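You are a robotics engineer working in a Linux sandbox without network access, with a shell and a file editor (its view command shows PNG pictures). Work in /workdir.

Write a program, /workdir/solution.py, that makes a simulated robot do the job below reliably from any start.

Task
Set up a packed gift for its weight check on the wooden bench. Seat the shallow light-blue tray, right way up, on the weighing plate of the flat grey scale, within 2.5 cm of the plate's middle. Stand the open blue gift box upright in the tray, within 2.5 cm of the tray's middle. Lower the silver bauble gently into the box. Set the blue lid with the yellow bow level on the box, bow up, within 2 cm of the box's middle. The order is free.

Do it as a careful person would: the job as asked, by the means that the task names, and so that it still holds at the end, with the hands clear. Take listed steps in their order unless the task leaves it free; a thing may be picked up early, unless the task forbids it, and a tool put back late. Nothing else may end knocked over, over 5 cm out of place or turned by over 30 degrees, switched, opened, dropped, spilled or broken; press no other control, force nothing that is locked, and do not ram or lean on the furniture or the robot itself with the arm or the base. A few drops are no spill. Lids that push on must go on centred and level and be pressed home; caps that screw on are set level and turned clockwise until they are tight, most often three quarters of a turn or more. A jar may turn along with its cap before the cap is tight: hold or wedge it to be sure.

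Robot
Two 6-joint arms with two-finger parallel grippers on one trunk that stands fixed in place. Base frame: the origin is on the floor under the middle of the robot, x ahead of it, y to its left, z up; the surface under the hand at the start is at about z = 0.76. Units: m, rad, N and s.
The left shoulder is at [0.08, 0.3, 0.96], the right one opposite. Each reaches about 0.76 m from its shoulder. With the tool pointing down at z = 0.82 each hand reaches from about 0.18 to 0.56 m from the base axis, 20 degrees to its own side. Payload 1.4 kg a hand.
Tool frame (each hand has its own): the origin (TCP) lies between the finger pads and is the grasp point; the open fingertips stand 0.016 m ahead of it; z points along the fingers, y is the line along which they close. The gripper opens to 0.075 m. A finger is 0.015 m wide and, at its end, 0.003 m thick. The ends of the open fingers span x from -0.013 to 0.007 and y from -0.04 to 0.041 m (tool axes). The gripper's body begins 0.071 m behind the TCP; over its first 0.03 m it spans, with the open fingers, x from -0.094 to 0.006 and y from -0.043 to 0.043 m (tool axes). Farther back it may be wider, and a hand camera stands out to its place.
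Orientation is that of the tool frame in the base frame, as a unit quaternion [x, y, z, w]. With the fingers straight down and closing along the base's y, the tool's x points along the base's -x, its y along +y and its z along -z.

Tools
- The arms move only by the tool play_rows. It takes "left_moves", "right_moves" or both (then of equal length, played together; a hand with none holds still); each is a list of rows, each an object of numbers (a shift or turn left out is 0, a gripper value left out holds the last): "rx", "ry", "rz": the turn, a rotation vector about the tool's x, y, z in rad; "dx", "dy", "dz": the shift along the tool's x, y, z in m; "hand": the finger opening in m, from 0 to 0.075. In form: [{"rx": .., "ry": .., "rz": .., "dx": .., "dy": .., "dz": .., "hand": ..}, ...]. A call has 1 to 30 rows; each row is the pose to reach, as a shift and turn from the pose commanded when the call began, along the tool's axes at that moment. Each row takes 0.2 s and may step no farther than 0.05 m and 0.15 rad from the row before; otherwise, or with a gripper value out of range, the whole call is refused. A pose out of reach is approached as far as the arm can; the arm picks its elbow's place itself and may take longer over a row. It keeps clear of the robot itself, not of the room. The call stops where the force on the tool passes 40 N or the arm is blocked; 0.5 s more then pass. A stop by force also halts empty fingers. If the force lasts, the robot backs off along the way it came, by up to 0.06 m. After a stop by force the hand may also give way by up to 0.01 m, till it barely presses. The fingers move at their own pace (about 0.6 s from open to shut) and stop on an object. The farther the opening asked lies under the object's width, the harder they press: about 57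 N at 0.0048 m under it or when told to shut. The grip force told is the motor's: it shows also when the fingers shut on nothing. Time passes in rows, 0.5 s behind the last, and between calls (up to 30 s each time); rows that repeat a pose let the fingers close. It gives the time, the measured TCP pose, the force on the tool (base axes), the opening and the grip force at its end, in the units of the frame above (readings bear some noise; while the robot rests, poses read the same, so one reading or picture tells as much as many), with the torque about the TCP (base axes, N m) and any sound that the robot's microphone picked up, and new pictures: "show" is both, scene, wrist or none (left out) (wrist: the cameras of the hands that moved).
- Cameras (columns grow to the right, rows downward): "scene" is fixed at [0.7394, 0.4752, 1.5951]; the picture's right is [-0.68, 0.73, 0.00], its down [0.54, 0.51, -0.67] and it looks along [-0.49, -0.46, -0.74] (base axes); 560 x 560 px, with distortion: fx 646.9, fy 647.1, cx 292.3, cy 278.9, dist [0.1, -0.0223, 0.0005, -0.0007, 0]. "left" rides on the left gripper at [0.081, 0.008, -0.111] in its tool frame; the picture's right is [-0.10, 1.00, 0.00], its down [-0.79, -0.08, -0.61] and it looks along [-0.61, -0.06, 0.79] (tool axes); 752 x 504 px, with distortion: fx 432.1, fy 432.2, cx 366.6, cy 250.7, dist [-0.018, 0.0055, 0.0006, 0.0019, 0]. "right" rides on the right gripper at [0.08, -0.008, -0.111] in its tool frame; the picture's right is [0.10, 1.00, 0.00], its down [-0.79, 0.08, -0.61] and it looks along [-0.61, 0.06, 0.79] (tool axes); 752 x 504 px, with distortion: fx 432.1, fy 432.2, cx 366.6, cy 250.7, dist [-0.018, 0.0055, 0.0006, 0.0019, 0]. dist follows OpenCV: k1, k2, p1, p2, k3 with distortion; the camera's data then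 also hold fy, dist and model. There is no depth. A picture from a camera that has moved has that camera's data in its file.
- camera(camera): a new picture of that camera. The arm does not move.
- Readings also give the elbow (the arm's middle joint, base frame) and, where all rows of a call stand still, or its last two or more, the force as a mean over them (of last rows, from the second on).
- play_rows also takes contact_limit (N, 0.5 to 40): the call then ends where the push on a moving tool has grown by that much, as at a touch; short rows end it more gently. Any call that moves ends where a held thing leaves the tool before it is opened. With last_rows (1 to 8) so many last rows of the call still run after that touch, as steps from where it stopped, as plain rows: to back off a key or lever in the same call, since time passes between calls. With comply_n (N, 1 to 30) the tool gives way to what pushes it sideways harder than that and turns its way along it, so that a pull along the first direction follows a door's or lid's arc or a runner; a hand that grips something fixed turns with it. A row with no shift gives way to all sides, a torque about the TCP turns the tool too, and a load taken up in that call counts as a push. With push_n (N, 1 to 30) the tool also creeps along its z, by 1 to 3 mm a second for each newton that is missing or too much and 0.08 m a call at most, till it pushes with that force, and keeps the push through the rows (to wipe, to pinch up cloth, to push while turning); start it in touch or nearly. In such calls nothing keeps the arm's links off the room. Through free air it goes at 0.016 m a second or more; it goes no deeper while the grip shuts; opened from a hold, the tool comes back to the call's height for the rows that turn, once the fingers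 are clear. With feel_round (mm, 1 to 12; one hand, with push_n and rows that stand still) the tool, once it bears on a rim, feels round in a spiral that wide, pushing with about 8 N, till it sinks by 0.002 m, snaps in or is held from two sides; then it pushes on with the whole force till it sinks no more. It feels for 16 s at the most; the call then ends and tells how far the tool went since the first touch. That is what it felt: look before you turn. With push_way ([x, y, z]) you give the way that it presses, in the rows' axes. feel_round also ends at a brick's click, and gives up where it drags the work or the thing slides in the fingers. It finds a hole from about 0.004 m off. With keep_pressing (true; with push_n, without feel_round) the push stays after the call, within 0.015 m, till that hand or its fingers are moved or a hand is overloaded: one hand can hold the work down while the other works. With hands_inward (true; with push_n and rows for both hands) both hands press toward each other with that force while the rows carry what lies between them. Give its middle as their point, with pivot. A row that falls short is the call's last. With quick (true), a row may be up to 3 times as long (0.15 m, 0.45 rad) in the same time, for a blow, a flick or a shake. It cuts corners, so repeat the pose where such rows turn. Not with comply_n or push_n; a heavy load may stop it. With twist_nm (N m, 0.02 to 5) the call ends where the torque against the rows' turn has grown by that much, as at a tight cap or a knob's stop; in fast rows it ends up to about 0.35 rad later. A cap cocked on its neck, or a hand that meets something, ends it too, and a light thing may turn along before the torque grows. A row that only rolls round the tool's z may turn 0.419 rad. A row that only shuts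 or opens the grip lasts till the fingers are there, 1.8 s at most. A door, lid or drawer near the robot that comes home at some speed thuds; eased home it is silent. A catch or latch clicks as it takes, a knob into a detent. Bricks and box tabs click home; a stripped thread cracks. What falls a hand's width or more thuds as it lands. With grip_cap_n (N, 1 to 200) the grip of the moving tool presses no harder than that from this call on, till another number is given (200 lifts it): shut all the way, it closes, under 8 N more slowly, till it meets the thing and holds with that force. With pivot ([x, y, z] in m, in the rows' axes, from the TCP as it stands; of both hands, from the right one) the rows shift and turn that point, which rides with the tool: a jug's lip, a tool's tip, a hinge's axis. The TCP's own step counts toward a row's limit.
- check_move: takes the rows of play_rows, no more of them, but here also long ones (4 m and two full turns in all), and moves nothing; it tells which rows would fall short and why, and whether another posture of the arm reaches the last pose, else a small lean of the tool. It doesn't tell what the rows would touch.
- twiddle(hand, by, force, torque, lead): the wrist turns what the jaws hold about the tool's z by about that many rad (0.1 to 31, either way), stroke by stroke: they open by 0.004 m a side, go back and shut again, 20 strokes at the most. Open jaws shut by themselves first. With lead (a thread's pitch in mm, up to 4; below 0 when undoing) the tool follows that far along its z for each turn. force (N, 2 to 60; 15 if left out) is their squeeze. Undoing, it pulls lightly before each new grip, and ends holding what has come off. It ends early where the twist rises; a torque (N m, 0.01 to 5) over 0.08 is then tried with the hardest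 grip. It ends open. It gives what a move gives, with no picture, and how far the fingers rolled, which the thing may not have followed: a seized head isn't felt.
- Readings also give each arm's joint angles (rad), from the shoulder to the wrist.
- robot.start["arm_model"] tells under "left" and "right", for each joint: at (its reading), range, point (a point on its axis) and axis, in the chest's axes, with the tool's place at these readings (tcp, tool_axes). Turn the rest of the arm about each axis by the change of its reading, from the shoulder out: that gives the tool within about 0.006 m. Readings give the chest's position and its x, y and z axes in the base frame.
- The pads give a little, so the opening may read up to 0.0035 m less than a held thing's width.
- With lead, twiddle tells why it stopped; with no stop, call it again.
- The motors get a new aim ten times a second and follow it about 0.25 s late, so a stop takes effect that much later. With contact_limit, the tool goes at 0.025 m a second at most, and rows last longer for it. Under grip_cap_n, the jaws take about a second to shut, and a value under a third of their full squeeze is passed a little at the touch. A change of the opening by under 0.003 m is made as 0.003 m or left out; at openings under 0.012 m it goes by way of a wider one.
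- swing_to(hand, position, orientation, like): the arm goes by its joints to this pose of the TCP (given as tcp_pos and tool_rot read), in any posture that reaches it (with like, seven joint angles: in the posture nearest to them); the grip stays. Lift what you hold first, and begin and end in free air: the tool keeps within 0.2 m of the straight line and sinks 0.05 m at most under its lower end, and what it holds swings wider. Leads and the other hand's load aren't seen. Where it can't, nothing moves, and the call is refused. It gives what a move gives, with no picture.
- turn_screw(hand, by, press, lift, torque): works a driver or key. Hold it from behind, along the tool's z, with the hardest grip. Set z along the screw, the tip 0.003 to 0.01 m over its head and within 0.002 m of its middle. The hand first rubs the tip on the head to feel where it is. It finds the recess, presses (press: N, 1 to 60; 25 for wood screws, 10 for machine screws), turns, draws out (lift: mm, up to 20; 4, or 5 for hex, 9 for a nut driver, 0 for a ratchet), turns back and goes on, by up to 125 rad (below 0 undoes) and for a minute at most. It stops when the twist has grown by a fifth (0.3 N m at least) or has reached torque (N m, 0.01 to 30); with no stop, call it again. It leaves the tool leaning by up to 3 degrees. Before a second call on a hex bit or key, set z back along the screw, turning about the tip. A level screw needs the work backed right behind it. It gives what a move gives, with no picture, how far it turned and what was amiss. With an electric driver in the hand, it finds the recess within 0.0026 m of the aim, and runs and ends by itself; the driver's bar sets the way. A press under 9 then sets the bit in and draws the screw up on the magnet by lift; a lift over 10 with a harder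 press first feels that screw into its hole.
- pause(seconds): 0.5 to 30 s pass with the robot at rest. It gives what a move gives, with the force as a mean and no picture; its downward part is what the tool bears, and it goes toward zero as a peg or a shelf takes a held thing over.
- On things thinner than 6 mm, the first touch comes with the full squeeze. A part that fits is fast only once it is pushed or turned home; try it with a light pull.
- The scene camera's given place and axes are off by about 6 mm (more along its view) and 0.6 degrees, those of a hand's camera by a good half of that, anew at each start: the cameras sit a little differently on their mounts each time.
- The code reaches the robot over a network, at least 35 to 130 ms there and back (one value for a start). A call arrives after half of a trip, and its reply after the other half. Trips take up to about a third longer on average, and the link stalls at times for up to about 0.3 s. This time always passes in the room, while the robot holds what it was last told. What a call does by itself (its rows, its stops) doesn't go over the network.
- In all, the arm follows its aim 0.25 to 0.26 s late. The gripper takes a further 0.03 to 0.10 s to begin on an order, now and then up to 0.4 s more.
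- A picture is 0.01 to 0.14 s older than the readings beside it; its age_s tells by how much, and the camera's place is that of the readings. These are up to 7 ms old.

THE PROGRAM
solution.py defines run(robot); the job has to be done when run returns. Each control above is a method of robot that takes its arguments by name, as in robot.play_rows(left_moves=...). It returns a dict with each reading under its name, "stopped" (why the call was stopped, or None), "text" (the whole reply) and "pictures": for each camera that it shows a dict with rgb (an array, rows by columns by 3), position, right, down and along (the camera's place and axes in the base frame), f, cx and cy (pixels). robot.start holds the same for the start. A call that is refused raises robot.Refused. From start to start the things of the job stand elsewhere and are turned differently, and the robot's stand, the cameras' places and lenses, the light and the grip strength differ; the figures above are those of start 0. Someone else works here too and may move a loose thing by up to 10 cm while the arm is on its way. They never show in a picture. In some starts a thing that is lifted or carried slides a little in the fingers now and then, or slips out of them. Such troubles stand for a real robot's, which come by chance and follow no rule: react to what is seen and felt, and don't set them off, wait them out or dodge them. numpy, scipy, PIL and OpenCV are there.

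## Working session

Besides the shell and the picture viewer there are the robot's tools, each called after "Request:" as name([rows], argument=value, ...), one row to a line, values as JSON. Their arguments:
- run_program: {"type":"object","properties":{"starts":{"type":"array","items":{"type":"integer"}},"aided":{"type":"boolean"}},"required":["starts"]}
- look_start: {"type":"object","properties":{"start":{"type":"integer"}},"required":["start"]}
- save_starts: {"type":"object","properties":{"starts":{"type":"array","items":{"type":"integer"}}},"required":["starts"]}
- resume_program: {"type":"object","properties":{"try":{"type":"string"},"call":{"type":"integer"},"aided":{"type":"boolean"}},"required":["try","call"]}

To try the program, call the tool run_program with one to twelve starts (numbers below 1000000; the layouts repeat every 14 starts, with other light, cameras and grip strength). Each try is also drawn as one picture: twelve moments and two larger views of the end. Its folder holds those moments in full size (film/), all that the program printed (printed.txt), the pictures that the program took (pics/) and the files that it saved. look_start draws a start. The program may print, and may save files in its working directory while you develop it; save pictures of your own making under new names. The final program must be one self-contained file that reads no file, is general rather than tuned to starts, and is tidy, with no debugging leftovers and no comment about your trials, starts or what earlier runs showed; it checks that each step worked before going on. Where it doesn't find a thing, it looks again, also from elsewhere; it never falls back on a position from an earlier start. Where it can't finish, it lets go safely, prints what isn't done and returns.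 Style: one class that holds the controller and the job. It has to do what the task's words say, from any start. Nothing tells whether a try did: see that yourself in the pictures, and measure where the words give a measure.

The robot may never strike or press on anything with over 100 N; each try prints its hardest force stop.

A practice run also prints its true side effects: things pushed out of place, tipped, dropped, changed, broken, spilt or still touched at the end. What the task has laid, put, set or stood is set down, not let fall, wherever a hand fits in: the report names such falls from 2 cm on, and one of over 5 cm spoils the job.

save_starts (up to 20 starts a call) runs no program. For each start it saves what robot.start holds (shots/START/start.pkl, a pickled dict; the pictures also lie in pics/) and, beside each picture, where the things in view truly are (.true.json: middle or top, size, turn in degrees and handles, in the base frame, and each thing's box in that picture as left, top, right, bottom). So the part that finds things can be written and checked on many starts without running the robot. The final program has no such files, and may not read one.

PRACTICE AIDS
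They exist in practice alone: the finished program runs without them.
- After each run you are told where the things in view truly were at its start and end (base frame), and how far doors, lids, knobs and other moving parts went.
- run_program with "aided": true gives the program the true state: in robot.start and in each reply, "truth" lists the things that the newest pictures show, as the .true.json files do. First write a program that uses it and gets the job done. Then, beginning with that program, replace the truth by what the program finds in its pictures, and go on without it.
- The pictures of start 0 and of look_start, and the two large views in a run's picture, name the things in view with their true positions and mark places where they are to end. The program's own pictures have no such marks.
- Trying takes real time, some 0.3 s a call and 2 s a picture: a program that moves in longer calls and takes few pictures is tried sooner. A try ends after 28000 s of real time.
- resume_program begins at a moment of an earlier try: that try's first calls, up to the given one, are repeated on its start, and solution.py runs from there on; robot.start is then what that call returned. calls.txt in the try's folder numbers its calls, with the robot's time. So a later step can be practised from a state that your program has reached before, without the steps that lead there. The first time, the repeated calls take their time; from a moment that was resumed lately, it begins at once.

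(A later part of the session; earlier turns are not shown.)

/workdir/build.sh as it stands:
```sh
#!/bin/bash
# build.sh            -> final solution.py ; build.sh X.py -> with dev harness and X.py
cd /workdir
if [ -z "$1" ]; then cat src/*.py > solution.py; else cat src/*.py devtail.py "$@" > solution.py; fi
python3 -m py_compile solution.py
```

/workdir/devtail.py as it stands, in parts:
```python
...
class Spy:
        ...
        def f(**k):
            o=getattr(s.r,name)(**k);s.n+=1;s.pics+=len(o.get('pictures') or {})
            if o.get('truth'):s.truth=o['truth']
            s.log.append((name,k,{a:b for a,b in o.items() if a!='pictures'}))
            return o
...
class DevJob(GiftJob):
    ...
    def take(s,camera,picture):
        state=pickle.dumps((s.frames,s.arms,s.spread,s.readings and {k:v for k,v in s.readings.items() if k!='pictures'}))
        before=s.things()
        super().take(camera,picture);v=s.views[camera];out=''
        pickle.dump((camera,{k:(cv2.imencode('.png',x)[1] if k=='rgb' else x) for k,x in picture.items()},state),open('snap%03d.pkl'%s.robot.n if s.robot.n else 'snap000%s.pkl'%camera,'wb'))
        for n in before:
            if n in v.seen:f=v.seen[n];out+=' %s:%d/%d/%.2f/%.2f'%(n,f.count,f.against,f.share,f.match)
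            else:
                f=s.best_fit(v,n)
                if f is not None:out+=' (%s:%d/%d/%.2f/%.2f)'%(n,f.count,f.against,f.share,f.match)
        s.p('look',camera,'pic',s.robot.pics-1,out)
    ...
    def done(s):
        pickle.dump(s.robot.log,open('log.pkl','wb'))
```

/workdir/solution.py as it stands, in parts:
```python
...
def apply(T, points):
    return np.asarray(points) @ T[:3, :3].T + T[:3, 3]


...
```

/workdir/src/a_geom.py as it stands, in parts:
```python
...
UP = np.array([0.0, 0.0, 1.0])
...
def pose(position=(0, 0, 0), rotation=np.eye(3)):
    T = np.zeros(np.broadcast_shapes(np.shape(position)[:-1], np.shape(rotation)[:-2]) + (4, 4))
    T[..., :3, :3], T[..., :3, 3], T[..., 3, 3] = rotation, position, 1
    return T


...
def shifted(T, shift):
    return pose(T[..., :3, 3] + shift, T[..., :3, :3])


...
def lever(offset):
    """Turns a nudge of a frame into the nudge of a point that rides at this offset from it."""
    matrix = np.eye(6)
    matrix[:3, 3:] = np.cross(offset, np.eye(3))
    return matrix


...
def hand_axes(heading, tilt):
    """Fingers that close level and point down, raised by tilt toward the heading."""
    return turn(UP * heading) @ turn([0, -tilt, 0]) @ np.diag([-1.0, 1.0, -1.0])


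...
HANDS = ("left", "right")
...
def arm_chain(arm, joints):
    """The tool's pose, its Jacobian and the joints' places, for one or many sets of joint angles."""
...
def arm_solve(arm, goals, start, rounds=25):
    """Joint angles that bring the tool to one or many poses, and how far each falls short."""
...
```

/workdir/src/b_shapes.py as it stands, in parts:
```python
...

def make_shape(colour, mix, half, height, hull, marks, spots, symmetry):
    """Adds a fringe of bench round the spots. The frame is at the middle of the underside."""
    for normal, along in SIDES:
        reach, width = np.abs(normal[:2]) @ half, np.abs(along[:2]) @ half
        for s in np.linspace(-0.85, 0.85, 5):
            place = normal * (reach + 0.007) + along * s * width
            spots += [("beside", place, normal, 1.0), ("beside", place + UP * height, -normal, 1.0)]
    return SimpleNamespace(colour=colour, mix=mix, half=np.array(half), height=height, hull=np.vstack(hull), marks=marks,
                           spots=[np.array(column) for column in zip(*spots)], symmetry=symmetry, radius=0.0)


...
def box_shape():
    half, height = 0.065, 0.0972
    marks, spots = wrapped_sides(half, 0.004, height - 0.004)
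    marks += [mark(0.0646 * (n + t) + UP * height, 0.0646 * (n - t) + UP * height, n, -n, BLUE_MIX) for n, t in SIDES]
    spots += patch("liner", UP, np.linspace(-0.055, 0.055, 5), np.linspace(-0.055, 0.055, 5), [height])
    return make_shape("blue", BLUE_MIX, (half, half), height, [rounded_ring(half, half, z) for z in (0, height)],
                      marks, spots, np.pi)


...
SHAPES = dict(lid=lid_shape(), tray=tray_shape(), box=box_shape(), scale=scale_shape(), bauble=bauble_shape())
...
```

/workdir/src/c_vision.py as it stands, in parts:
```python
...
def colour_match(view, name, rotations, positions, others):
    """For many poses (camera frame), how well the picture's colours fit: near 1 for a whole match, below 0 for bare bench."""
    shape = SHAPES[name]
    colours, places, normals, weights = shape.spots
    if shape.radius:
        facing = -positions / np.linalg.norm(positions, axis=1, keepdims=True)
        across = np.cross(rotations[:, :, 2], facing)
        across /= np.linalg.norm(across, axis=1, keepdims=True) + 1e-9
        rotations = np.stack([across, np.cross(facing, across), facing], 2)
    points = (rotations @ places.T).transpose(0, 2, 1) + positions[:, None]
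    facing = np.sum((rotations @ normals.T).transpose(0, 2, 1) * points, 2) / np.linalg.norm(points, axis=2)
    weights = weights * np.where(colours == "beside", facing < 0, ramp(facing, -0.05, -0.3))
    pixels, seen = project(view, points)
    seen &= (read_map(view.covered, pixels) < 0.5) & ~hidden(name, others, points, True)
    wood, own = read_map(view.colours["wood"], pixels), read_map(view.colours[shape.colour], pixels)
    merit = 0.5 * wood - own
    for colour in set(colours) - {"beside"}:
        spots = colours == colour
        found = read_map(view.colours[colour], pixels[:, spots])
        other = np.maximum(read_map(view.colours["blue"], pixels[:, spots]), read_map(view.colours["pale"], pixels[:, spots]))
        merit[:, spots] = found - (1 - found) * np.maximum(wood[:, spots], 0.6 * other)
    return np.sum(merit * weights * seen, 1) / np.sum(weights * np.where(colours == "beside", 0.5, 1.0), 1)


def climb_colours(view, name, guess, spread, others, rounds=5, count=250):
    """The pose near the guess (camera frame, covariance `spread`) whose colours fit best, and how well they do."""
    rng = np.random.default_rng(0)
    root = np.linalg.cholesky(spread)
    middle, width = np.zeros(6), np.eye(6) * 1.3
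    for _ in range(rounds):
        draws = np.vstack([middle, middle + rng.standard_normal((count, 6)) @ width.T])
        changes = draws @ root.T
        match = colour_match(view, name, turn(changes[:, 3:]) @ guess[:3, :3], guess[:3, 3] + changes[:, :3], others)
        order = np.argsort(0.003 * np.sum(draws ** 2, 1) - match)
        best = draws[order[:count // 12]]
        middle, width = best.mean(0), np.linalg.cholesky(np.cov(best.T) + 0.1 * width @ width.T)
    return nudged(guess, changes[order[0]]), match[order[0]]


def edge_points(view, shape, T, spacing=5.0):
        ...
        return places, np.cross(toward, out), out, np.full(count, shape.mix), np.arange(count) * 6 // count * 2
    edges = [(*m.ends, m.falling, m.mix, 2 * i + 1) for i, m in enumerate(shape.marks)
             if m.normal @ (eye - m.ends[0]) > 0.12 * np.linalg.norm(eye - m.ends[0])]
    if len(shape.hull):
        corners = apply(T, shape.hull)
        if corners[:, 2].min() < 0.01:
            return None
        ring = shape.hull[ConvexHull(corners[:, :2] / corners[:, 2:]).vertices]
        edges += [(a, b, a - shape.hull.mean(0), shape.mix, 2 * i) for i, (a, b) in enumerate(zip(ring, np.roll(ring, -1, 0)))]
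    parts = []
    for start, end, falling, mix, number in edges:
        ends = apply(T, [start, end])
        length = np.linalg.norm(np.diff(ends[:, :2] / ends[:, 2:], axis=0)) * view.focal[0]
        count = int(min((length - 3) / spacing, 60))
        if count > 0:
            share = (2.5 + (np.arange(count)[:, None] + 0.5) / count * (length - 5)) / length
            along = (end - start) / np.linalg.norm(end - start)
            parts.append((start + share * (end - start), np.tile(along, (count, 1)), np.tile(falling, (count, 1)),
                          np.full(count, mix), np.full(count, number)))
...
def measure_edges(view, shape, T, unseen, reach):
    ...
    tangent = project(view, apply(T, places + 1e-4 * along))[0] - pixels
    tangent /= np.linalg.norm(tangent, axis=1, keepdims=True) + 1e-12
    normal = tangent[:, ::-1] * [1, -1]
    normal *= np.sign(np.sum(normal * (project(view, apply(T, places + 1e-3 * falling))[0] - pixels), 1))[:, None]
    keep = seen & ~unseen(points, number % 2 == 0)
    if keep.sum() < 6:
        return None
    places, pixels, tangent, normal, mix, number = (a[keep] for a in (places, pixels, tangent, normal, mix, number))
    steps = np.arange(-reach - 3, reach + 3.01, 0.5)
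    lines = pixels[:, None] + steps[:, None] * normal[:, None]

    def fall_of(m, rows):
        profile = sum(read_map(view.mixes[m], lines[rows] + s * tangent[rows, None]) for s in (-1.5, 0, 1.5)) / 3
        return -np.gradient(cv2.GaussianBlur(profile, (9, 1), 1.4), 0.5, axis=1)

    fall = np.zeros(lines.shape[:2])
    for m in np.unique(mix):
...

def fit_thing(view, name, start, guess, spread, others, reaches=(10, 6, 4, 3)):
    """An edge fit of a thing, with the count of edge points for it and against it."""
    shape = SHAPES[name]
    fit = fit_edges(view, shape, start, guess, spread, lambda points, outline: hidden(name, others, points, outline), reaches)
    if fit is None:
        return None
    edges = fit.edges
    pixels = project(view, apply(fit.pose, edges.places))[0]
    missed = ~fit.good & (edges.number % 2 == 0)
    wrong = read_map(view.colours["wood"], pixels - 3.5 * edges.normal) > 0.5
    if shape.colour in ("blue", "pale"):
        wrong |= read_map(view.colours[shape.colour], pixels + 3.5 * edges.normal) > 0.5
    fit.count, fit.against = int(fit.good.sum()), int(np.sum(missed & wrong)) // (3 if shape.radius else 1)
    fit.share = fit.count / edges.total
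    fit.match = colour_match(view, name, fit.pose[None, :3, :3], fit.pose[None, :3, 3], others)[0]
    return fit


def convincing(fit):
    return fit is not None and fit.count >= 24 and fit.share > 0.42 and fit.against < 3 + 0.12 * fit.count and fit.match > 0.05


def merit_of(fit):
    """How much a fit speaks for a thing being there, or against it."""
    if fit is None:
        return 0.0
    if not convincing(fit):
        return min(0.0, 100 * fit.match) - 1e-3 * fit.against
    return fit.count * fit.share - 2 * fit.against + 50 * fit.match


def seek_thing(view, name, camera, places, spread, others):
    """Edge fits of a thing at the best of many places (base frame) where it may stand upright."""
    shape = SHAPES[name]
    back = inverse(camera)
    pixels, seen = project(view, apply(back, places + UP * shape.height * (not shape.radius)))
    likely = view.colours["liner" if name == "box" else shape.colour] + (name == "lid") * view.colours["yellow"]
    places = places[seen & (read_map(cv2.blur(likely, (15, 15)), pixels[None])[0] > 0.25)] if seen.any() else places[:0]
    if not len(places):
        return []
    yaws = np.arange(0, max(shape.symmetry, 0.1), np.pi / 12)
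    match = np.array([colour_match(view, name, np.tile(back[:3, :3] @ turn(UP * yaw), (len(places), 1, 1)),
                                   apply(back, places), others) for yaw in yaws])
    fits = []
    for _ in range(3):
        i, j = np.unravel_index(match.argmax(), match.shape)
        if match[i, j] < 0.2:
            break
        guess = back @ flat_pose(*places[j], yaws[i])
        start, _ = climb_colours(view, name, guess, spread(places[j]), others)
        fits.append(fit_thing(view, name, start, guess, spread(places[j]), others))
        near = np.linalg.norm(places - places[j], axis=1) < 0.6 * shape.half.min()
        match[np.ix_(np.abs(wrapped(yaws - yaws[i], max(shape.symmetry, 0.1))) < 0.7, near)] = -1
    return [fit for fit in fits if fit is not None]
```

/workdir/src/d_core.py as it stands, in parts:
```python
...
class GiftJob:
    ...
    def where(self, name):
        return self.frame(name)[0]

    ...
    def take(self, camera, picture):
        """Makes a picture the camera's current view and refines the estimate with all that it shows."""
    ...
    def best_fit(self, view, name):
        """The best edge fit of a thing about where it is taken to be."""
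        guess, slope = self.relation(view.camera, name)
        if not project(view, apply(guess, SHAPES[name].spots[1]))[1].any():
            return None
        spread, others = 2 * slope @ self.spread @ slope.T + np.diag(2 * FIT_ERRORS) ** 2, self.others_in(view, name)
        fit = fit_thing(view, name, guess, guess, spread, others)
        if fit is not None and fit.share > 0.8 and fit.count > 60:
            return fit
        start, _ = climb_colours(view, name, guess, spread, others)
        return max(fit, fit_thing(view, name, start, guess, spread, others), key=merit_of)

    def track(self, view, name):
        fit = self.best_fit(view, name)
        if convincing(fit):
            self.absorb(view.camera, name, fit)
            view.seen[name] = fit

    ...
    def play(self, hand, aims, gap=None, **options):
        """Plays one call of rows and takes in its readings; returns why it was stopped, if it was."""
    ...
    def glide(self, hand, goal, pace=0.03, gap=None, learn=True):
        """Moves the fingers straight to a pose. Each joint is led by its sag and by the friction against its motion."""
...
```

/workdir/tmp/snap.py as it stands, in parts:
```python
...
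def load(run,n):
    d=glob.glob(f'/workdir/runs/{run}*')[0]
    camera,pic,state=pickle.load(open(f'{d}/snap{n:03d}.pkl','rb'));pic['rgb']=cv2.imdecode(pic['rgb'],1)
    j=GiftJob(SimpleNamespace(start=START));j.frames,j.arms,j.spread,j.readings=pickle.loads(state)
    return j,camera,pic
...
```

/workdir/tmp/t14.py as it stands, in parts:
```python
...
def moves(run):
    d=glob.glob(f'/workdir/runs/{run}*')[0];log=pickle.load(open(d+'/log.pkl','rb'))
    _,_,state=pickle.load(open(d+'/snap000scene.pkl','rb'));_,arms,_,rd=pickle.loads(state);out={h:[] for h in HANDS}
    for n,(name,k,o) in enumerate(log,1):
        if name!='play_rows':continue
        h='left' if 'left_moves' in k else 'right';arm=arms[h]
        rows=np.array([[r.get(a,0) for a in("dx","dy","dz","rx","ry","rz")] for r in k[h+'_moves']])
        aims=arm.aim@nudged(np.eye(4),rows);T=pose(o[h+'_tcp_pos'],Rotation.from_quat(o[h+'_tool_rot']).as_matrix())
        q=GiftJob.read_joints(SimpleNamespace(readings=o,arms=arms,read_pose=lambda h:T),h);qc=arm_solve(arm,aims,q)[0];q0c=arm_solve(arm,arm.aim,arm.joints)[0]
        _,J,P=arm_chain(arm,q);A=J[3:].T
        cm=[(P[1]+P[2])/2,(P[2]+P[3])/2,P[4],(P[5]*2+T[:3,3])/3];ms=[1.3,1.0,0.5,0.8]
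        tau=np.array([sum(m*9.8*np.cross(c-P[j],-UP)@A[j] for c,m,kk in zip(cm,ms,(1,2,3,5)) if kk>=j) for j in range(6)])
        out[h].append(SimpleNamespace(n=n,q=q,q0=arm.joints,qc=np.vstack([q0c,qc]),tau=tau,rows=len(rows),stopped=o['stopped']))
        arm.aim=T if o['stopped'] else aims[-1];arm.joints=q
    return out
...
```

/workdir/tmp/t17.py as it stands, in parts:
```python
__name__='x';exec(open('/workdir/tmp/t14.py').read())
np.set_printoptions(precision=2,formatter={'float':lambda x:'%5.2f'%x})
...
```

```bash
cd /workdir; cat > tmp/t18.py <<'E'
__name__='x';exec(open('/workdir/tmp/t14.py').read())
np.set_printoptions(precision=1,formatter={'float':lambda x:'%5.1f'%x})
for run in sys.argv[1:]:
  d=glob.glob(f'runs/{run}*')[0];MM=moves(run)
  for h in HANDS:
    M=MM[h]
    if len(M)<20:continue
    arm=pickle.loads(pickle.load(open(d+'/snap000scene.pkl','rb'))[2])[1][h];A=[];b=[];js=[]
    for m in M:
        T,J,_=arm_chain(arm,m.q);K=np.linalg.solve(J,lever(T[:3,3]-arm.aim[:3,3]))
        if m.qc[-1][2]<0.5 or m.q[2]<0.5:continue
        for j in range(6):
            if abs(m.q[j]-m.q0[j])>0.012:
                dq=m.qc[-1,j]-m.qc[-3,j];s=np.sign(dq);e=np.eye(6)[j]
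                if s==np.sign(m.q[j]-m.q0[j]):A.append(np.r_[e*s,K[j],e,e*m.tau[j],e*s*abs(m.tau[j])]);b.append((m.qc[-1]-m.q)[j]);js.append(j)
    A=np.array(A);b=np.array(b);js=np.array(js);print(run,h,len(b),'start',arm.aim[:3,3]*1000)
    for nm,pr in (('band+sag',[10,0,10,0,0]),('band+E',[10,5,0,0,0]),('band+E+sag',[10,5,5,0,0]),('+tau',[10,5,5,1,0]),('+tau band',[10,5,5,1,1])):
        p=np.repeat(pr,6)*1e-3+1e-9;x=np.linalg.lstsq(np.r_[A/0.003,np.diag(1/p)],np.r_[b/0.003,0*p],rcond=None)[0];r=b-A@x
        print('  %-10s'%nm,'res',np.array([r[js==j].std() for j in range(6)])*1000,*[v*1000 for v,k in zip(x.reshape(5,6),pr) if k])
E
python3 tmp/t18.py 008_start7 008_start12 007
```

```text
008_start7 right 142 start [399.1 -303.1 885.0]
  band+sag   res [  1.1   5.7   6.8   5.0   1.2   3.2] [  4.1  12.2   5.1   4.9   5.2   4.5] [  0.0   0.4  -5.5   2.5   0.1   1.4]
  band+E     res [  0.7   5.1   5.7   4.9   1.3   2.5] [  3.6  12.1   5.4   5.2   4.3   4.0] [  0.2   0.2   1.1   0.8  -3.1  -2.1]
  band+E+sag res [  0.4   5.1   5.7   4.9   1.1   2.1] [  3.1  12.1   5.4   5.2   5.0   3.8] [ -0.6   0.9   1.2   0.7  -1.5  -2.3] [ -2.0  -0.5   1.2  -3.3  -1.9  -2.9]
  +tau       res [  0.4   5.1   5.7   4.9   1.2   2.1] [  3.1  12.1   5.4   5.2   5.0   3.8] [ -0.6   0.9   1.1   0.5  -0.9  -2.3] [ -2.0   0.5   0.4  -3.1  -1.8  -3.0] [ -0.0  -0.2   0.2  -0.5   0.0  -0.0]
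  +tau band  res [  0.4   5.1   5.6   4.8   1.2   2.0] [  2.9   8.8  14.7   6.0   5.0   3.7] [ -0.7   0.9   1.1   0.3  -1.2  -2.5] [ -2.2   0.3   0.3  -3.0  -2.3  -3.3] [  0.0  -0.1   0.2  -0.4   0.0  -0.0] [  0.0   0.3  -1.7  -0.9   0.0  -0.0]
008_start12 right 140 start [398.5 -303.2 885.1]
  band+sag   res [  2.6   5.2   9.8   7.7   3.8   1.6] [  4.1  12.9   4.7   4.3   4.4   6.6] [  0.4  -6.0   4.1  -4.3  -0.6  -1.6]
  band+E     res [  2.8   4.3   9.3   7.4   4.0   2.1] [  4.2  13.0   4.6   4.1   4.9   5.1] [  0.1   0.2   0.7   2.2  -5.0  -0.5]
  band+E+sag res [  2.4   4.1   9.2   7.4   3.9   1.6] [  3.9  12.9   4.9   4.1   4.7   5.8] [  0.1   0.3  -1.9   0.5  -3.1  -0.7] [ -0.6  -5.2  -5.0   6.4  -2.3  -2.2]
  +tau       res [  2.4   3.8   9.2   7.3   3.8   1.6] [  3.9  13.0   4.9   4.1   4.4   5.9] [ -0.2   0.4  -2.6  -0.0  -0.3  -0.8] [ -0.6  -1.5  -0.6   6.3  -1.6  -2.8] [ -0.0  -0.7  -0.8  -0.8   0.0   0.0]
  +tau band  res [  2.2   2.7   9.1   7.3   3.8   1.6] [  3.5   3.0   6.0   3.8   4.5   5.1] [ -0.4   0.5  -2.7  -0.6  -1.4  -1.7] [ -1.5  -2.2  -0.6   7.5  -3.2  -3.7] [  0.0  -0.6  -0.9  -0.7   0.0   0.0] [ -0.0   1.1  -0.2   0.3   0.0   0.0]
007 left 198 start [394.2 300.4 890.8]
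  band+sag   res [  1.7   5.2   9.3   8.0   3.5   3.1] [  4.2  10.7   3.7   3.4   6.1   5.7] [  0.8  -2.8   1.2  -4.2   0.4  -0.7]
  band+E     res [  1.9   5.1   8.9   7.6   3.3   3.3] [  4.0  10.7   3.5   3.4   5.8   5.9] [  0.4  -0.0   0.6   0.4  -3.3  -1.8]
  band+E+sag res [  2.0   5.0   8.9   7.4   3.3   3.2] [  3.9  10.9   3.6   3.3   5.8   5.5] [  0.2   0.4   1.1   0.5  -3.8  -1.0] [  0.9   2.3  -3.4  -1.2  -0.7   1.6]
  +tau       res [  2.0   4.9   8.8   7.4   3.3   3.2] [  3.9  11.1   3.7   3.2   5.9   5.5] [  0.1   0.5   1.0   0.7  -3.3  -1.0] [  0.8   3.4   1.1  -0.7  -0.8   1.5] [  0.0  -0.2  -1.0  -0.5  -0.2   0.0]
  +tau band  res [  2.0   3.8   8.5   7.4   3.3   3.2] [  3.9   3.1  16.0   3.8   5.8   5.6] [  0.1   0.5   0.9   1.0  -3.6  -0.9] [  0.8   2.5   2.5  -0.3  -1.1   1.6] [  0.0  -0.2  -1.3  -0.3  -0.2   0.0] [  0.0   1.0  -2.4  -0.6   0.1  -0.0]
007 right 121 start [399.1 -303.1 885.0]
  band+sag   res [  1.5   4.7   5.7   7.0   2.8   2.1] [  3.4   9.2   6.5   7.3   5.3   4.8] [ -0.9  -0.5  -5.0  -2.8   0.4   1.2]
  band+E     res [  1.7   4.4   5.6   7.4   2.9   2.6] [  3.4   9.3   6.8   7.0   5.1   5.2] [  0.3  -0.5   0.6  -0.7  -1.8  -2.3]
  band+E+sag res [  1.7   4.0   6.1   6.0   2.7   2.5] [  3.2   9.5   6.5   7.1   5.2   4.6] [ -1.5  -0.1  -0.3  -0.4   2.4  -2.2] [ -2.2   0.9  -7.8  -4.2  -0.8  -2.3]
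  +tau       res [  1.8   3.9   5.9   5.8   2.7   2.6] [  3.2   9.8   6.5   6.9   5.3   4.6] [ -1.7  -0.1  -1.1  -0.7   3.1  -2.4] [ -2.4   3.0  -1.5  -0.9  -1.0  -2.8] [  0.0  -0.5  -1.7  -1.1   0.1  -0.0]
  +tau band  res [  1.7   2.8   5.9   5.7   2.7   2.5] [  3.2   4.2   9.7   7.8   5.3   4.5] [ -1.8  -0.0  -1.3  -0.4   3.3  -2.4] [ -2.4   2.9  -1.6  -0.9  -0.7  -2.9] [ -0.0  -0.6  -1.7  -1.0   0.1  -0.0] [  0.0   1.0  -0.6  -0.9   0.1  -0.0]
```

```bash
cd /workdir; cat > exp3.py <<'E'

def run(robot):
    j=DevJob(robot)
    try:
        j.take('scene',robot.start['pictures']['scene'])
        h='right';arm=j.arms[h]
        j.glide(h,pose((0.3,-0.27,0.98),hand_axes(0,0.3)),gap=0.0)
        T=pose((0.6,-0.03,0.9),hand_axes(0,np.radians(48)))
        j.glide(h,shifted(T,UP*0.05));j.glide(h,T,0.012)
        q0=arm.joints.copy();cur=arm_solve(arm,arm.aim,q0)[0]
        def go(q,n,tag):
            nonlocal cur
            s=np.linspace(0,1,n+1)[1:,None]
            j.play(h,arm_chain(arm,cur+(q-cur)*s)[0]);cur=q
            j.p(tag,'cmd',((q-q0)*1000).round(),'q',(arm.joints-q0)*1000,'lag',(q-arm.joints)*1000)
        e=np.eye(6)
        go(q0,3,'mid')
        for k in range(3):
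            go(q0+[0,0,-0.05,0.05,0,0],6,'up');go(q0,6,'down')
        for jn,st in ((2,0.004),(1,0.005),(3,0.004)):
            for s in [1]*7+[-1]*12+[1]*5:go(cur+e[jn]*s*st,2,'j%d'%jn)
    except Trouble as e:j.p('TROUBLE',e)
    finally:j.done()
E
./build.sh exp3.py
```

```text
(no output)
```

Request:
run_program(starts=[12], aided=true)

```text
start 12: the program ran to its end; ended at 95 s after 83 calls; force stops 0; side effects: none; picture: runs/009_start12/film.png
truly, at the start (base frame, m): weighing tray middle [0.308, 0.21, 0.766], turned -90.0 degrees; parcel scale pan top [0.558, -0.02, 0.778], turned -90.0 degrees; gift box middle [0.468, -0.207, 0.808], turned 95.0 degrees; weighing tray floor top [0.308, 0.21, 0.762], turned -90.0 degrees; round bauble middle [0.612, 0.155, 0.797], turned -23.0 degrees; gift box top [0.468, -0.207, 0.764], turned 95.0 degrees; box lid middle [0.293, -0.1, 0.786], turned -85.0 degrees; stock card middle [0.525, -0.45, 0.76], turned -87.0 degrees; parcel scale tare button middle [0.454, -0.075, 0.779], slid to -0.0 (shut 0.0, open 0.002); ink pad middle [0.65, -0.38, 0.768], turned -90.0 degrees; tall glitter penguin middle [0.582, 0.351, 0.942], turned -98.0 degrees; parcel scale middle [0.54, -0.02, 0.769], turned -90.0 degrees
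truly, at the end (base frame, m): weighing tray middle [0.308, 0.21, 0.766], turned -90.0 degrees; parcel scale pan top [0.558, -0.02, 0.778], turned -90.0 degrees; gift box middle [0.468, -0.207, 0.808], turned 95.0 degrees; weighing tray floor top [0.308, 0.21, 0.762], turned -90.0 degrees; round bauble middle [0.612, 0.155, 0.797], turned -23.0 degrees; gift box top [0.468, -0.207, 0.764], turned 95.0 degrees; box lid middle [0.293, -0.1, 0.786], turned -85.0 degrees; parcel scale middle [0.54, -0.02, 0.769], turned -90.0 degrees; printer switch middle [0.863, -0.04, 0.85], turned to 9.0 degrees (shut 9.0, open -9.0); print key middle [0.863, -0.11, 0.849], slid to -0.0 (shut 0.0, open 0.002); tall glitter penguin middle [0.582, 0.351, 0.942], turned -98.0 degrees; ticket printer middle [0.91, -0.08, 0.804], turned -90.0 degrees; printer lid middle [0.953, -0.08, 0.854], turned to -0.0 degrees (shut 0.0, open 100.0); ink pad middle [0.65, -0.38, 0.768], turned -90.0 degrees; data cable middle [0.934, 0.078, 0.764]; stock card middle [0.525, -0.45, 0.76], turned -87.0 degrees
truly, parts that move: parcel scale tare button slides from 0 (shut) to 2 (open) mm: -0 at the start, -0 to -0 on the way, -0 at the end; printer switch turns from 9 (shut) to -9 (open) degrees: 9 at the start, 9 to 9 on the way, 9 at the end; print key slides from 0 (shut) to 2 (open) mm: -0 at the start, -0 to -0 on the way, -0 at the end; printer lid turns from 0 (shut) to 100 (open) degrees: -0 at the start, -0 to -0 on the way, -0 at the end
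```

```bash
cd /workdir; cut -c1-170 runs/009_start12/dev.txt | sed 's/  */ /g'
```

```text
#0 look scene pic 2 
#1 glide right 144 to [ 300. -270. 980.] err [-1.1 -1.1 0.3 0. 0.3 -0.1] F [3.2, 0.2, 0.8] gap 0.0 
#3 glide right 391 to [600. -30. 950.] err [ 0.2 2. 0.5 -0. -0.1 0.2] F [-5.5, -4.1, -1.2] gap 0.0 
#4 glide right 51 to [600. -30. 900.] err [-0.8 -0.6 -3.7 0.1 0.3 -0. ] F [0.8, 1.0, 1.4] gap 0.0 
#5 mid cmd [0. 0. 0. 0. 0. 0.] q [ 1.3 -0.3 -0.1 0.2 0.2 -0.6] lag [-1.3 0.3 0.1 -0.2 -0.2 0.6]
#6 up cmd [ 0. 0. -50. 50. 0. 0.] q [ 1. -1.8 -34.1 40.9 -0.1 -1. ] lag [ -1. 1.8 -15.9 9.1 0.1 1. ]
#7 down cmd [0. 0. 0. 0. 0. 0.] q [ 0.6 0. -13.6 12. 0.6 -0.1] lag [ -0.6 -0. 13.6 -12. -0.6 0.1]
#8 up cmd [ 0. 0. -50. 50. 0. 0.] q [ 0.2 -1.8 -45.1 43.1 -0.5 -1.2] lag [-0.2 1.8 -4.9 6.9 0.5 1.2]
#9 down cmd [0. 0. 0. 0. 0. 0.] q [ 0.2 -0.2 -6.7 8.2 0.6 -1. ] lag [-0.2 0.2 6.7 -8.2 -0.6 1. ]
#10 up cmd [ 0. 0. -50. 50. 0. 0.] q [ 0.3 -1.6 -33.4 37.5 0.2 -0.7] lag [ -0.3 1.6 -16.6 12.5 -0.2 0.7]
#11 down cmd [0. 0. 0. 0. 0. 0.] q [ 0.4 -0.5 -8.5 8.8 -0.1 -0.9] lag [-0.4 0.5 8.5 -8.8 0.1 0.9]
#12 j2 cmd [0. 0. 4. 0. 0. 0.] q [1.7 0.2 5.7 0.5 1. 0.1] lag [-1.7 -0.2 -1.7 -0.5 -1. -0.1]
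#13 j2 cmd [0. 0. 8. 0. 0. 0.] q [ 0.2 -0.3 12.4 -5.2 0.2 -0.3] lag [-0.2 0.3 -4.4 5.2 -0.2 0.3]
#14 j2 cmd [ 0. 0. 12. 0. 0. 0.] q [ 0.5 0.2 12.6 3.2 0.4 -0.2] lag [-0.5 -0.2 -0.6 -3.2 -0.4 0.2]
#15 j2 cmd [ 0. 0. 16. 0. 0. 0.] q [-0.5 0.1 13. 2. 0.3 -0.8] lag [ 0.5 -0.1 3. -2. -0.3 0.8]
#16 j2 cmd [ 0. 0. 20. 0. 0. 0.] q [ 1.1 0.5 14.5 7.2 0.1 -0.2] lag [-1.1 -0.5 5.5 -7.2 -0.1 0.2]
#17 j2 cmd [ 0. 0. 24. 0. 0. 0.] q [ 0.3 -0.4 18.1 4.5 0.1 -0.5] lag [-0.3 0.4 5.9 -4.5 -0.1 0.5]
#18 j2 cmd [ 0. 0. 28. 0. 0. 0.] q [ 1.2 0.9 30.4 -1.1 0.2 -0.4] lag [-1.2 -0.9 -2.4 1.1 -0.2 0.4]
#19 j2 cmd [ 0. 0. 24. 0. 0. 0.] q [ 0.5 0. 19.6 2.7 0.1 -0.4] lag [-0.5 -0. 4.4 -2.7 -0.1 0.4]
#20 j2 cmd [ 0. 0. 20. 0. 0. 0.] q [ 0.6 0.2 18.3 2.8 0.1 -0.5] lag [-0.6 -0.2 1.7 -2.8 -0.1 0.5]
#21 j2 cmd [ 0. 0. 16. 0. 0. 0.] q [ 0.6 0. 12.5 7.3 -0.4 -0.5] lag [-0.6 -0. 3.5 -7.3 0.4 0.5]
#22 j2 cmd [ 0. 0. 12. 0. 0. 0.] q [ 1.2 0.2 13.2 -0.8 0.2 -0.2] lag [-1.2 -0.2 -1.2 0.8 -0.2 0.2]
#23 j2 cmd [0. 0. 8. 0. 0. 0.] q [ 1.4 0.6 12.5 0.8 0.1 -0.9] lag [-1.4 -0.6 -4.5 -0.8 -0.1 0.9]
#24 j2 cmd [0. 0. 4. 0. 0. 0.] q [ 3.1 0.2 4.1 3.3 0.5 -1. ] lag [-3.1 -0.2 -0.1 -3.3 -0.5 1. ]
#25 j2 cmd [0. 0. 0. 0. 0. 0.] q [ 1.8 0.2 -0. 4.2 0.5 -0.8] lag [-1.8 -0.2 0. -4.2 -0.5 0.8]
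#26 j2 cmd [ 0. 0. -4. 0. 0. 0.] q [ 0.5 -0. -9.3 -0.4 0.2 -0.8] lag [-0.5 0. 5.3 0.4 -0.2 0.8]
#27 j2 cmd [ 0. 0. -8. 0. 0. 0.] q [ 1.1 -0.3 -8.7 0.8 0.6 -0.5] lag [-1.1 0.3 0.7 -0.8 -0.6 0.5]
#28 j2 cmd [ 0. 0. -12. 0. 0. 0.] q [ 0.2 -0.7 -10. 1.1 0.2 -1. ] lag [-0.2 0.7 -2. -1.1 -0.2 1. ]
#29 j2 cmd [ 0. 0. -16. 0. 0. 0.] q [ 0.6 -0.6 -17.3 4.9 0.2 -1.1] lag [-0.6 0.6 1.3 -4.9 -0.2 1.1]
#30 j2 cmd [ 0. 0. -20. 0. 0. 0.] q [ 1.3 -0.7 -18.8 0.2 1. -0.8] lag [-1.3 0.7 -1.2 -0.2 -1. 0.8]
#31 j2 cmd [ 0. 0. -16. 0. 0. 0.] q [ 0.8 -0.6 -18.9 -0.1 -0.2 -0.6] lag [-0.8 0.6 2.9 0.1 0.2 0.6]
#32 j2 cmd [ 0. 0. -12. 0. 0. 0.] q [ -0.2 -0.1 -21. 6.8 0.4 -0.7] lag [ 0.2 0.1 9. -6.8 -0.4 0.7]
#33 j2 cmd [ 0. 0. -8. 0. 0. 0.] q [ 1.4 -0.6 -10.3 1.5 0.2 -0.5] lag [-1.4 0.6 2.3 -1.5 -0.2 0.5]
#34 j2 cmd [ 0. 0. -4. 0. 0. 0.] q [ 0. 0.2 -15.4 12.3 -0.3 -0.2] lag [ -0. -0.2 11.4 -12.3 0.3 0.2]
#35 j2 cmd [0. 0. 0. 0. 0. 0.] q [ 0.2 -0.4 -3.3 0.7 -0.3 -0.1] lag [-0.2 0.4 3.3 -0.7 0.3 0.1]
#36 j1 cmd [0. 5. 0. 0. 0. 0.] q [ 0.9 0.8 -5.6 7.8 0.4 -0.4] lag [-0.9 4.2 5.6 -7.8 -0.4 0.4]
#37 j1 cmd [ 0. 10. 0. 0. 0. 0.] q [ 1.2 1. -5.7 6.2 0.2 -0.3] lag [-1.2 9. 5.7 -6.2 -0.2 0.3]
#38 j1 cmd [ 0. 15. 0. 0. 0. 0.] q [ 2.5 4.3 -2. 5.1 -0.1 -0. ] lag [-2.5 10.7 2. -5.1 0.1 0. ]
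#39 j1 cmd [ 0. 20. 0. 0. 0. 0.] q [ 0.1 5.6 -2.1 6.5 -0.5 -0.7] lag [-0.1 14.4 2.1 -6.5 0.5 0.7]
#40 j1 cmd [ 0. 25. 0. 0. 0. 0.] q [ 0.5 18.1 -5.3 7.9 0.1 -0.7] lag [-0.5 6.9 5.3 -7.9 -0.1 0.7]
#41 j1 cmd [ 0. 30. 0. 0. 0. 0.] q [ 0.4 19.9 -5. 6.9 0.1 -0.6] lag [-0.4 10.1 5. -6.9 -0.1 0.6]
#42 j1 cmd [ 0. 35. 0. 0. 0. 0.] q [-0.1 23.8 -0.2 2.8 -1.3 -1.2] lag [ 0.1 11.2 0.2 -2.8 1.3 1.2]
#43 j1 cmd [ 0. 30. 0. 0. 0. 0.] q [ 0.5 24. -2.1 5.2 -0.5 -0.8] lag [-0.5 6. 2.1 -5.2 0.5 0.8]
#44 j1 cmd [ 0. 25. 0. 0. 0. 0.] q [-0. 23.5 -0.4 -2.1 0.1 -0.8] lag [ 0. 1.5 0.4 2.1 -0.1 0.8]
#45 j1 cmd [ 0. 20. 0. 0. 0. 0.] q [ 1.4 22.7 -2.7 5.4 0.2 -0.8] lag [-1.4 -2.7 2.7 -5.4 -0.2 0.8]
#46 j1 cmd [ 0. 15. 0. 0. 0. 0.] q [ 1.3 22.2 -3.4 2.3 -0.3 0. ] lag [-1.3 -7.2 3.4 -2.3 0.3 -0. ]
#47 j1 cmd [ 0. 10. 0. 0. 0. 0.] q [ 1.9 22.2 -3.6 2.5 0.5 -0.1] lag [ -1.9 -12.2 3.6 -2.5 -0.5 0.1]
#48 j1 cmd [0. 5. 0. 0. 0. 0.] q [ 1.6 21.7 -3.3 0.1 -0.1 -1.3] lag [ -1.6 -16.7 3.3 -0.1 0.1 1.3]
#49 j1 cmd [0. 0. 0. 0. 0. 0.] q [ 1. 21.1 -2.6 0. -0. -0.6] lag [ -1. -21.1 2.6 -0. 0. 0.6]
#50 j1 cmd [ 0. -5. 0. 0. 0. 0.] q [ 1.9 15.5 -2.7 1.1 0.2 -0.7] lag [ -1.9 -20.5 2.7 -1.1 -0.2 0.7]
#51 j1 cmd [ 0. -10. 0. 0. 0. 0.] q [ 2. 10.5 -2.7 1.6 -0.1 -1.1] lag [ -2. -20.5 2.7 -1.6 0.1 1.1]
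#52 j1 cmd [ 0. -15. 0. 0. 0. 0.] q [ 0.3 3.1 -7.1 7.8 0.3 -0.5] lag [ -0.3 -18.1 7.1 -7.8 -0.3 0.5]
#53 j1 cmd [ 0. -20. 0. 0. 0. 0.] q [ 1.5 1.8 -6.5 8.3 0.5 -1.2] lag [ -1.5 -21.8 6.5 -8.3 -0.5 1.2]
#54 j1 cmd [ 0. -25. 0. 0. 0. 0.] q [ 2.7 -8.3 2. -0.4 0.1 -0.5] lag [ -2.7 -16.7 -2. 0.4 -0.1 0.5]
#55 j1 cmd [ 0. -20. 0. 0. 0. 0.] q [ 2. -7.9 2.6 -2.6 0.6 -0. ] lag [ -2. -12.1 -2.6 2.6 -0.6 0. ]
#56 j1 cmd [ 0. -15. 0. 0. 0. 0.] q [ 1.6 -8.4 3.6 0.3 0.2 -0.8] lag [-1.6 -6.6 -3.6 -0.3 -0.2 0.8]
#57 j1 cmd [ 0. -10. 0. 0. 0. 0.] q [ 1.3 -7.6 3.1 -0.5 0.3 -1.1] lag [-1.3 -2.4 -3.1 0.5 -0.3 1.1]
#58 j1 cmd [ 0. -5. 0. 0. 0. 0.] q [ 1.1 -8. 0.4 6.2 -0.1 -0.5] lag [-1.1 3. -0.4 -6.2 0.1 0.5]
#59 j1 cmd [0. 0. 0. 0. 0. 0.] q [ 0.9 -6.9 0.4 4.8 -0.1 -0.6] lag [-0.9 6.9 -0.4 -4.8 0.1 0.6]
#60 j3 cmd [0. 0. 0. 4. 0. 0.] q [ 0.7 -7.2 0.4 8. -0.1 -0.5] lag [-0.7 7.2 -0.4 -4. 0.1 0.5]
#61 j3 cmd [0. 0. 0. 8. 0. 0.] q [ 0.5 -6.7 0.4 7.7 -0.2 -0.5] lag [-0.5 6.7 -0.4 0.3 0.2 0.5]
#62 j3 cmd [ 0. 0. 0. 12. 0. 0.] q [ 0.7 -6.9 0.4 7.9 -0.1 -0.5] lag [-0.7 6.9 -0.4 4.1 0.1 0.5]
#63 j3 cmd [ 0. 0. 0. 16. 0. 0.] q [ 1. -7.4 -0.2 21.5 0.3 -0.1] lag [-1. 7.4 0.2 -5.5 -0.3 0.1]
#64 j3 cmd [ 0. 0. 0. 20. 0. 0.] q [ 1.3 -7.3 -0.4 21.4 0.1 -1. ] lag [-1.3 7.3 0.4 -1.4 -0.1 1. ]
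#65 j3 cmd [ 0. 0. 0. 24. 0. 0.] q [ 1.2 -7.4 -0.3 21.5 0.1 -1. ] lag [-1.2 7.4 0.3 2.5 -0.1 1. ]
#66 j3 cmd [ 0. 0. 0. 28. 0. 0.] q [-0.2 -7.5 -2.1 35. -1.4 -1.3] lag [ 0.2 7.5 2.1 -7. 1.4 1.3]
#67 j3 cmd [ 0. 0. 0. 24. 0. 0.] q [ 1.9 -6.8 -2.4 34.6 0.2 -0.6] lag [ -1.9 6.8 2.4 -10.6 -0.2 0.6]
#68 j3 cmd [ 0. 0. 0. 20. 0. 0.] q [ 1.6 -7.3 -2.4 34.4 0.6 -0.8] lag [ -1.6 7.3 2.4 -14.4 -0.6 0.8]
#69 j3 cmd [ 0. 0. 0. 16. 0. 0.] q [ 2.1 -7. -2.2 23.8 -0.2 -0.4] lag [-2.1 7. 2.2 -7.8 0.2 0.4]
#70 j3 cmd [ 0. 0. 0. 12. 0. 0.] q [ 1.9 -7. -2. 23.9 -0.2 -0.5] lag [ -1.9 7. 2. -11.9 0.2 0.5]
#71 j3 cmd [0. 0. 0. 8. 0. 0.] q [ 3. -7. 4.7 10.3 -0. 0.3] lag [-3. 7. -4.7 -2.3 0. -0.3]
#72 j3 cmd [0. 0. 0. 4. 0. 0.] q [ 1. -7.2 1.7 13.4 -0.5 -0.5] lag [-1. 7.2 -1.7 -9.4 0.5 0.5]
#73 j3 cmd [0. 0. 0. 0. 0. 0.] q [ 1.5 -7.1 7.7 -2. 0. -0.4] lag [-1.5 7.1 -7.7 2. -0. 0.4]
#74 j3 cmd [ 0. 0. 0. -4. 0. 0.] q [ 1.3 -7.1 7.6 -2. -0. -0.5] lag [-1.3 7.1 -7.6 -2. 0. 0.5]
#75 j3 cmd [ 0. 0. 0. -8. 0. 0.] q [ 1.3 -7.3 7.4 -10.6 -0.2 -0.4] lag [-1.3 7.3 -7.4 2.6 0.2 0.4]
#76 j3 cmd [ 0. 0. 0. -12. 0. 0.] q [ 1.8 -7.2 7.4 -10.4 0.7 -0.6] lag [-1.8 7.2 -7.4 -1.6 -0.7 0.6]
#77 j3 cmd [ 0. 0. 0. -16. 0. 0.] q [ 1.7 -6.9 7.4 -10.5 0.6 -0.5] lag [-1.7 6.9 -7.4 -5.5 -0.6 0.5]
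#78 j3 cmd [ 0. 0. 0. -20. 0. 0.] q [ 1.7 -6.5 6.7 -14.6 0.9 -0. ] lag [-1.7 6.5 -6.7 -5.4 -0.9 0. ]
#79 j3 cmd [ 0. 0. 0. -16. 0. 0.] q [ 1.4 -6.9 6.8 -14.6 0.1 0.2] lag [-1.4 6.9 -6.8 -1.4 -0.1 -0.2]
#80 j3 cmd [ 0. 0. 0. -12. 0. 0.] q [ 1.6 -6.6 6.8 -14.5 0.9 -0.1] lag [-1.6 6.6 -6.8 2.5 -0.9 0.1]
#81 j3 cmd [ 0. 0. 0. -8. 0. 0.] q [ 1.4 -7.1 6.8 -4.3 0.3 -0.9] lag [-1.4 7.1 -6.8 -3.7 -0.3 0.9]
#82 j3 cmd [ 0. 0. 0. -4. 0. 0.] q [ 1.3 -6.6 5.6 -3.6 0.5 -0.1] lag [-1.3 6.6 -5.6 -0.4 -0.5 0.1]
#83 j3 cmd [0. 0. 0. 0. 0. 0.] q [ 1.1 -7. 9.8 3.3 0.2 0.1] lag [-1.1 7. -9.8 -3.3 -0.2 -0.1]
```

```bash
cd /workdir
python3 - <<'E'
s=open('src/c_vision.py').read()
s=s.replace('''    """For many poses (camera frame), how well the picture's colours fit: near 1 for a whole match, below 0 for bare bench."""''',
'''    """For many poses (camera frame), how well the picture's colours fit: near 1 for a whole match, below 0 for bare bench.

    The first result is for the whole thing, the second for those parts of it that are in sight."""''')
s=s.replace('''    return np.sum(merit * weights * seen, 1) / np.sum(weights * np.where(colours == "beside", 0.5, 1.0), 1)
''','''    shown = weights * seen * (colours != "beside")
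    return (np.sum(merit * weights * seen, 1) / np.sum(weights * np.where(colours == "beside", 0.5, 1.0), 1),
            (np.sum(merit * shown, 1) + 0.4) / (np.sum(shown, 1) + 1))
''')
s=s.replace("guess[:3, 3] + changes[:, :3], others)\n","guess[:3, 3] + changes[:, :3], others)[0]\n")
s=s.replace("apply(back, places), others) for yaw in yaws])","apply(back, places), others)[0] for yaw in yaws])")
s=s.replace('''    fit.share = fit.count / edges.total
    fit.match = colour_match(view, name, fit.pose[None, :3, :3], fit.pose[None, :3, 3], others)[0]
''','''    fit.share = fit.count / len(fit.good)
    fit.match, fit.hue = np.ravel(colour_match(view, name, fit.pose[None, :3, :3], fit.pose[None, :3, 3], others))
    fit.convincing = (fit.count >= 20 and fit.share > 0.55 and fit.against < 3 + 0.12 * fit.count
                      and fit.hue > (-0.3 if shape.radius else 0.25))
''')
a=s.index('def convincing(');b=s.index('def merit_of')
s=s[:a]+'''def convincing(fit):
    return fit is not None and fit.convincing


'''+s[b:]
s=s.replace('''        edges += [(a, b, a - shape.hull.mean(0), shape.mix, 2 * i) for i, (a, b) in enumerate(zip(ring, np.roll(ring, -1, 0)))]
''','''        edges += [(a, b, a - shape.hull.mean(0), shape.mix, 2 * i) for i, (a, b) in enumerate(zip(ring, np.roll(ring, -1, 0)))
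                  if min(a[2], b[2]) < shape.outlined]
''')
s=s.replace('''def fit_thing(view, name, start, guess, spread, others, reaches=(10, 6, 4, 3)):
    """An edge fit of a thing, with the count of edge points for it and against it."""
    shape = SHAPES[name]
''','''def fit_thing(view, name, start, guess, spread, others, reach=10):
    """An edge fit of a thing, with the count of edge points for it and against it."""
    shape = SHAPES[name]
    reaches = np.geomspace(reach, 3, 2 + int(np.log2(reach / 2)))
''')
s=s.replace("np.arange(-reach - 3, reach + 3.01, 0.5)","np.arange(-int(reach) - 3, int(reach) + 3.01, 0.5)")
open('src/c_vision.py','w').write(s)
s=open('src/b_shapes.py').read()
s=s.replace("symmetry=symmetry, radius=0.0)","symmetry=symmetry, radius=0.0, outlined=outlined)")
s=s.replace('''spots, symmetry):
    """Adds a fringe of bench round the spots. The frame is at the middle of the underside."""''','''spots, symmetry, outlined=np.inf):
    """A shape whose frame is at the middle of its underside and whose outline shows below the height `outlined`."""''')
s=s.replace('''for z in (0, height)],
                      marks, spots, np.pi)''','''for z in (0, height)],
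                      marks, spots, np.pi, height)''')
open('src/b_shapes.py','w').write(s)
s=open('src/d_core.py').read()
a=s.index('        fit = fit_thing(view, name, guess, guess, spread, others)');b=s.index('    def track')
s=s[:a]+'''        fit = fit_thing(view, name, guess, guess, spread, others, 6)
        if convincing(fit) and fit.share > 0.85:
            return fit
        nearest = max(np.linalg.norm(guess[:3, 3]) - SHAPES[name].half.min(), 0.06)
        reach = np.clip(3 * np.sqrt(np.diag(spread) @ np.repeat([1, 0.005], 3) / 3) / nearest * view.focal[0], 8, 50)
        start, _ = climb_colours(view, name, guess, spread, others)
        return max(fit, fit_thing(view, name, guess, guess, spread, others, reach),
                   fit_thing(view, name, start, guess, spread, others, max(8, reach / 2)), key=merit_of)

'''+s[b:]
open('src/d_core.py','w').write(s)
s=open('tmp/snap.py').read()
s=s.replace("%.2f/%.2f","%.2f/%.2f/%.2f").replace("f.share,f.match","f.share,f.match,f.hue")
open('tmp/snap.py','w').write(s)
s=open('devtail.py').read()
s=s.replace("f.share,f.match","f.share,f.hue")
open('devtail.py','w').write(s)
E
python3 tmp/snap.py 007 6 7 9 12 17 18 52 59 62 64 67 70 76 87 88 113 114 122 134 135 174 177 185 189 194 195 196 214 216
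```

```text
6 left  lid:120/3/0.92/0.77/0.84 tray:140/0/1.00/0.76/0.70 box:55/0/1.00/0.57/0.98 scale:30/0/1.00/0.56/0.98 bauble:25/0/0.89/0.63/0.77
7 right  lid:101/1/0.88/0.74/0.78 tray:44/0/1.00/0.53/0.84 box:68/0/0.97/0.63/0.96 (scale:15/0/1.00/0.19/0.91)
9 left  (lid:17/0/1.00/0.03/0.70) tray:134/0/1.00/0.47/0.49 scale:115/0/0.99/0.69/0.83 (bauble:7/0/0.88/0.09/0.40)
12 left  (tray:30/124/0.19/-0.03/-0.06) scale:98/0/0.96/0.50/0.87
17 left  (tray:31/81/0.23/0.04/0.01) scale:83/0/0.97/0.27/0.84
18 scene  lid:68/0/0.93/0.80/0.80 (tray:0/42/0.00/-0.09/-0.12) box:38/2/0.56/0.91/0.90 scale:100/0/1.00/0.91/0.88 bauble:32/0/0.76/1.00/0.97
52 left  scale:82/0/1.00/0.19/0.91 bauble:50/0/0.96/0.49/0.75
59 right  box:86/0/0.92/0.54/0.98
62 right  box:83/0/0.83/0.55/0.96
64 right  box:69/0/0.80/0.19/0.77
67 right  (box:28/12/0.35/0.35/0.94)
70 right  box:59/0/0.98/0.30/0.94
76 right  (box:54/12/0.66/0.32/0.91)
87 right  tray:27/5/0.77/0.03/0.40 box:77/0/0.96/0.30/0.94 (scale:18/0/0.86/0.08/0.85)
88 scene  (lid:10/0/0.56/0.11/0.42) (box:24/2/0.41/0.71/0.90) scale:23/0/0.85/0.24/0.93 bauble:35/0/0.83/0.99/0.97
113 left  box:162/0/1.00/0.33/0.94 bauble:49/1/0.86/0.35/0.68
114 scene  lid:69/0/0.95/0.79/0.79 (box:32/2/0.48/0.76/0.86) scale:50/0/0.93/0.33/0.63 (bauble:23/1/0.55/0.99/0.97)
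122 left  box:181/5/0.85/0.31/0.94 bauble:111/0/0.93/0.34/0.37
134 left  bauble:102/1/0.85/0.20/0.81
135 scene  lid:33/0/0.94/0.40/0.79 (box:34/2/0.51/0.65/0.84) scale:44/0/0.85/0.29/0.72 bauble:39/0/0.91/0.06/0.87
174 left  (lid:96/30/0.57/0.29/0.39) box:40/6/0.65/0.27/0.89
177 left  (lid:68/12/0.39/0.54/0.77) box:25/0/0.74/0.24/0.95
185 left  (lid:66/6/0.39/0.44/0.57)
189 right  lid:58/6/0.85/0.40/0.64 (tray:6/3/0.60/0.02/0.40) box:115/1/0.96/0.54/0.82 (scale:12/0/1.00/0.10/0.90)
194 right  lid:53/3/0.90/0.33/0.64 (tray:6/4/0.60/0.02/0.40) box:73/1/0.78/0.43/0.93 (scale:12/0/1.00/0.09/0.90)
195 left  (lid:71/5/0.44/0.27/0.37)
196 scene  lid:49/2/0.83/0.18/0.66 (box:11/2/0.24/0.21/0.69) scale:26/0/0.90/0.11/0.70
214 right  lid:60/2/0.82/0.19/0.54 (tray:6/4/0.60/0.02/0.40) box:68/1/0.99/0.41/0.93 (scale:11/0/1.00/0.07/0.87)
216 scene  lid:59/2/0.94/0.16/0.81 (box:10/1/0.24/0.15/0.75) scale:41/0/0.91/0.19/0.45
```

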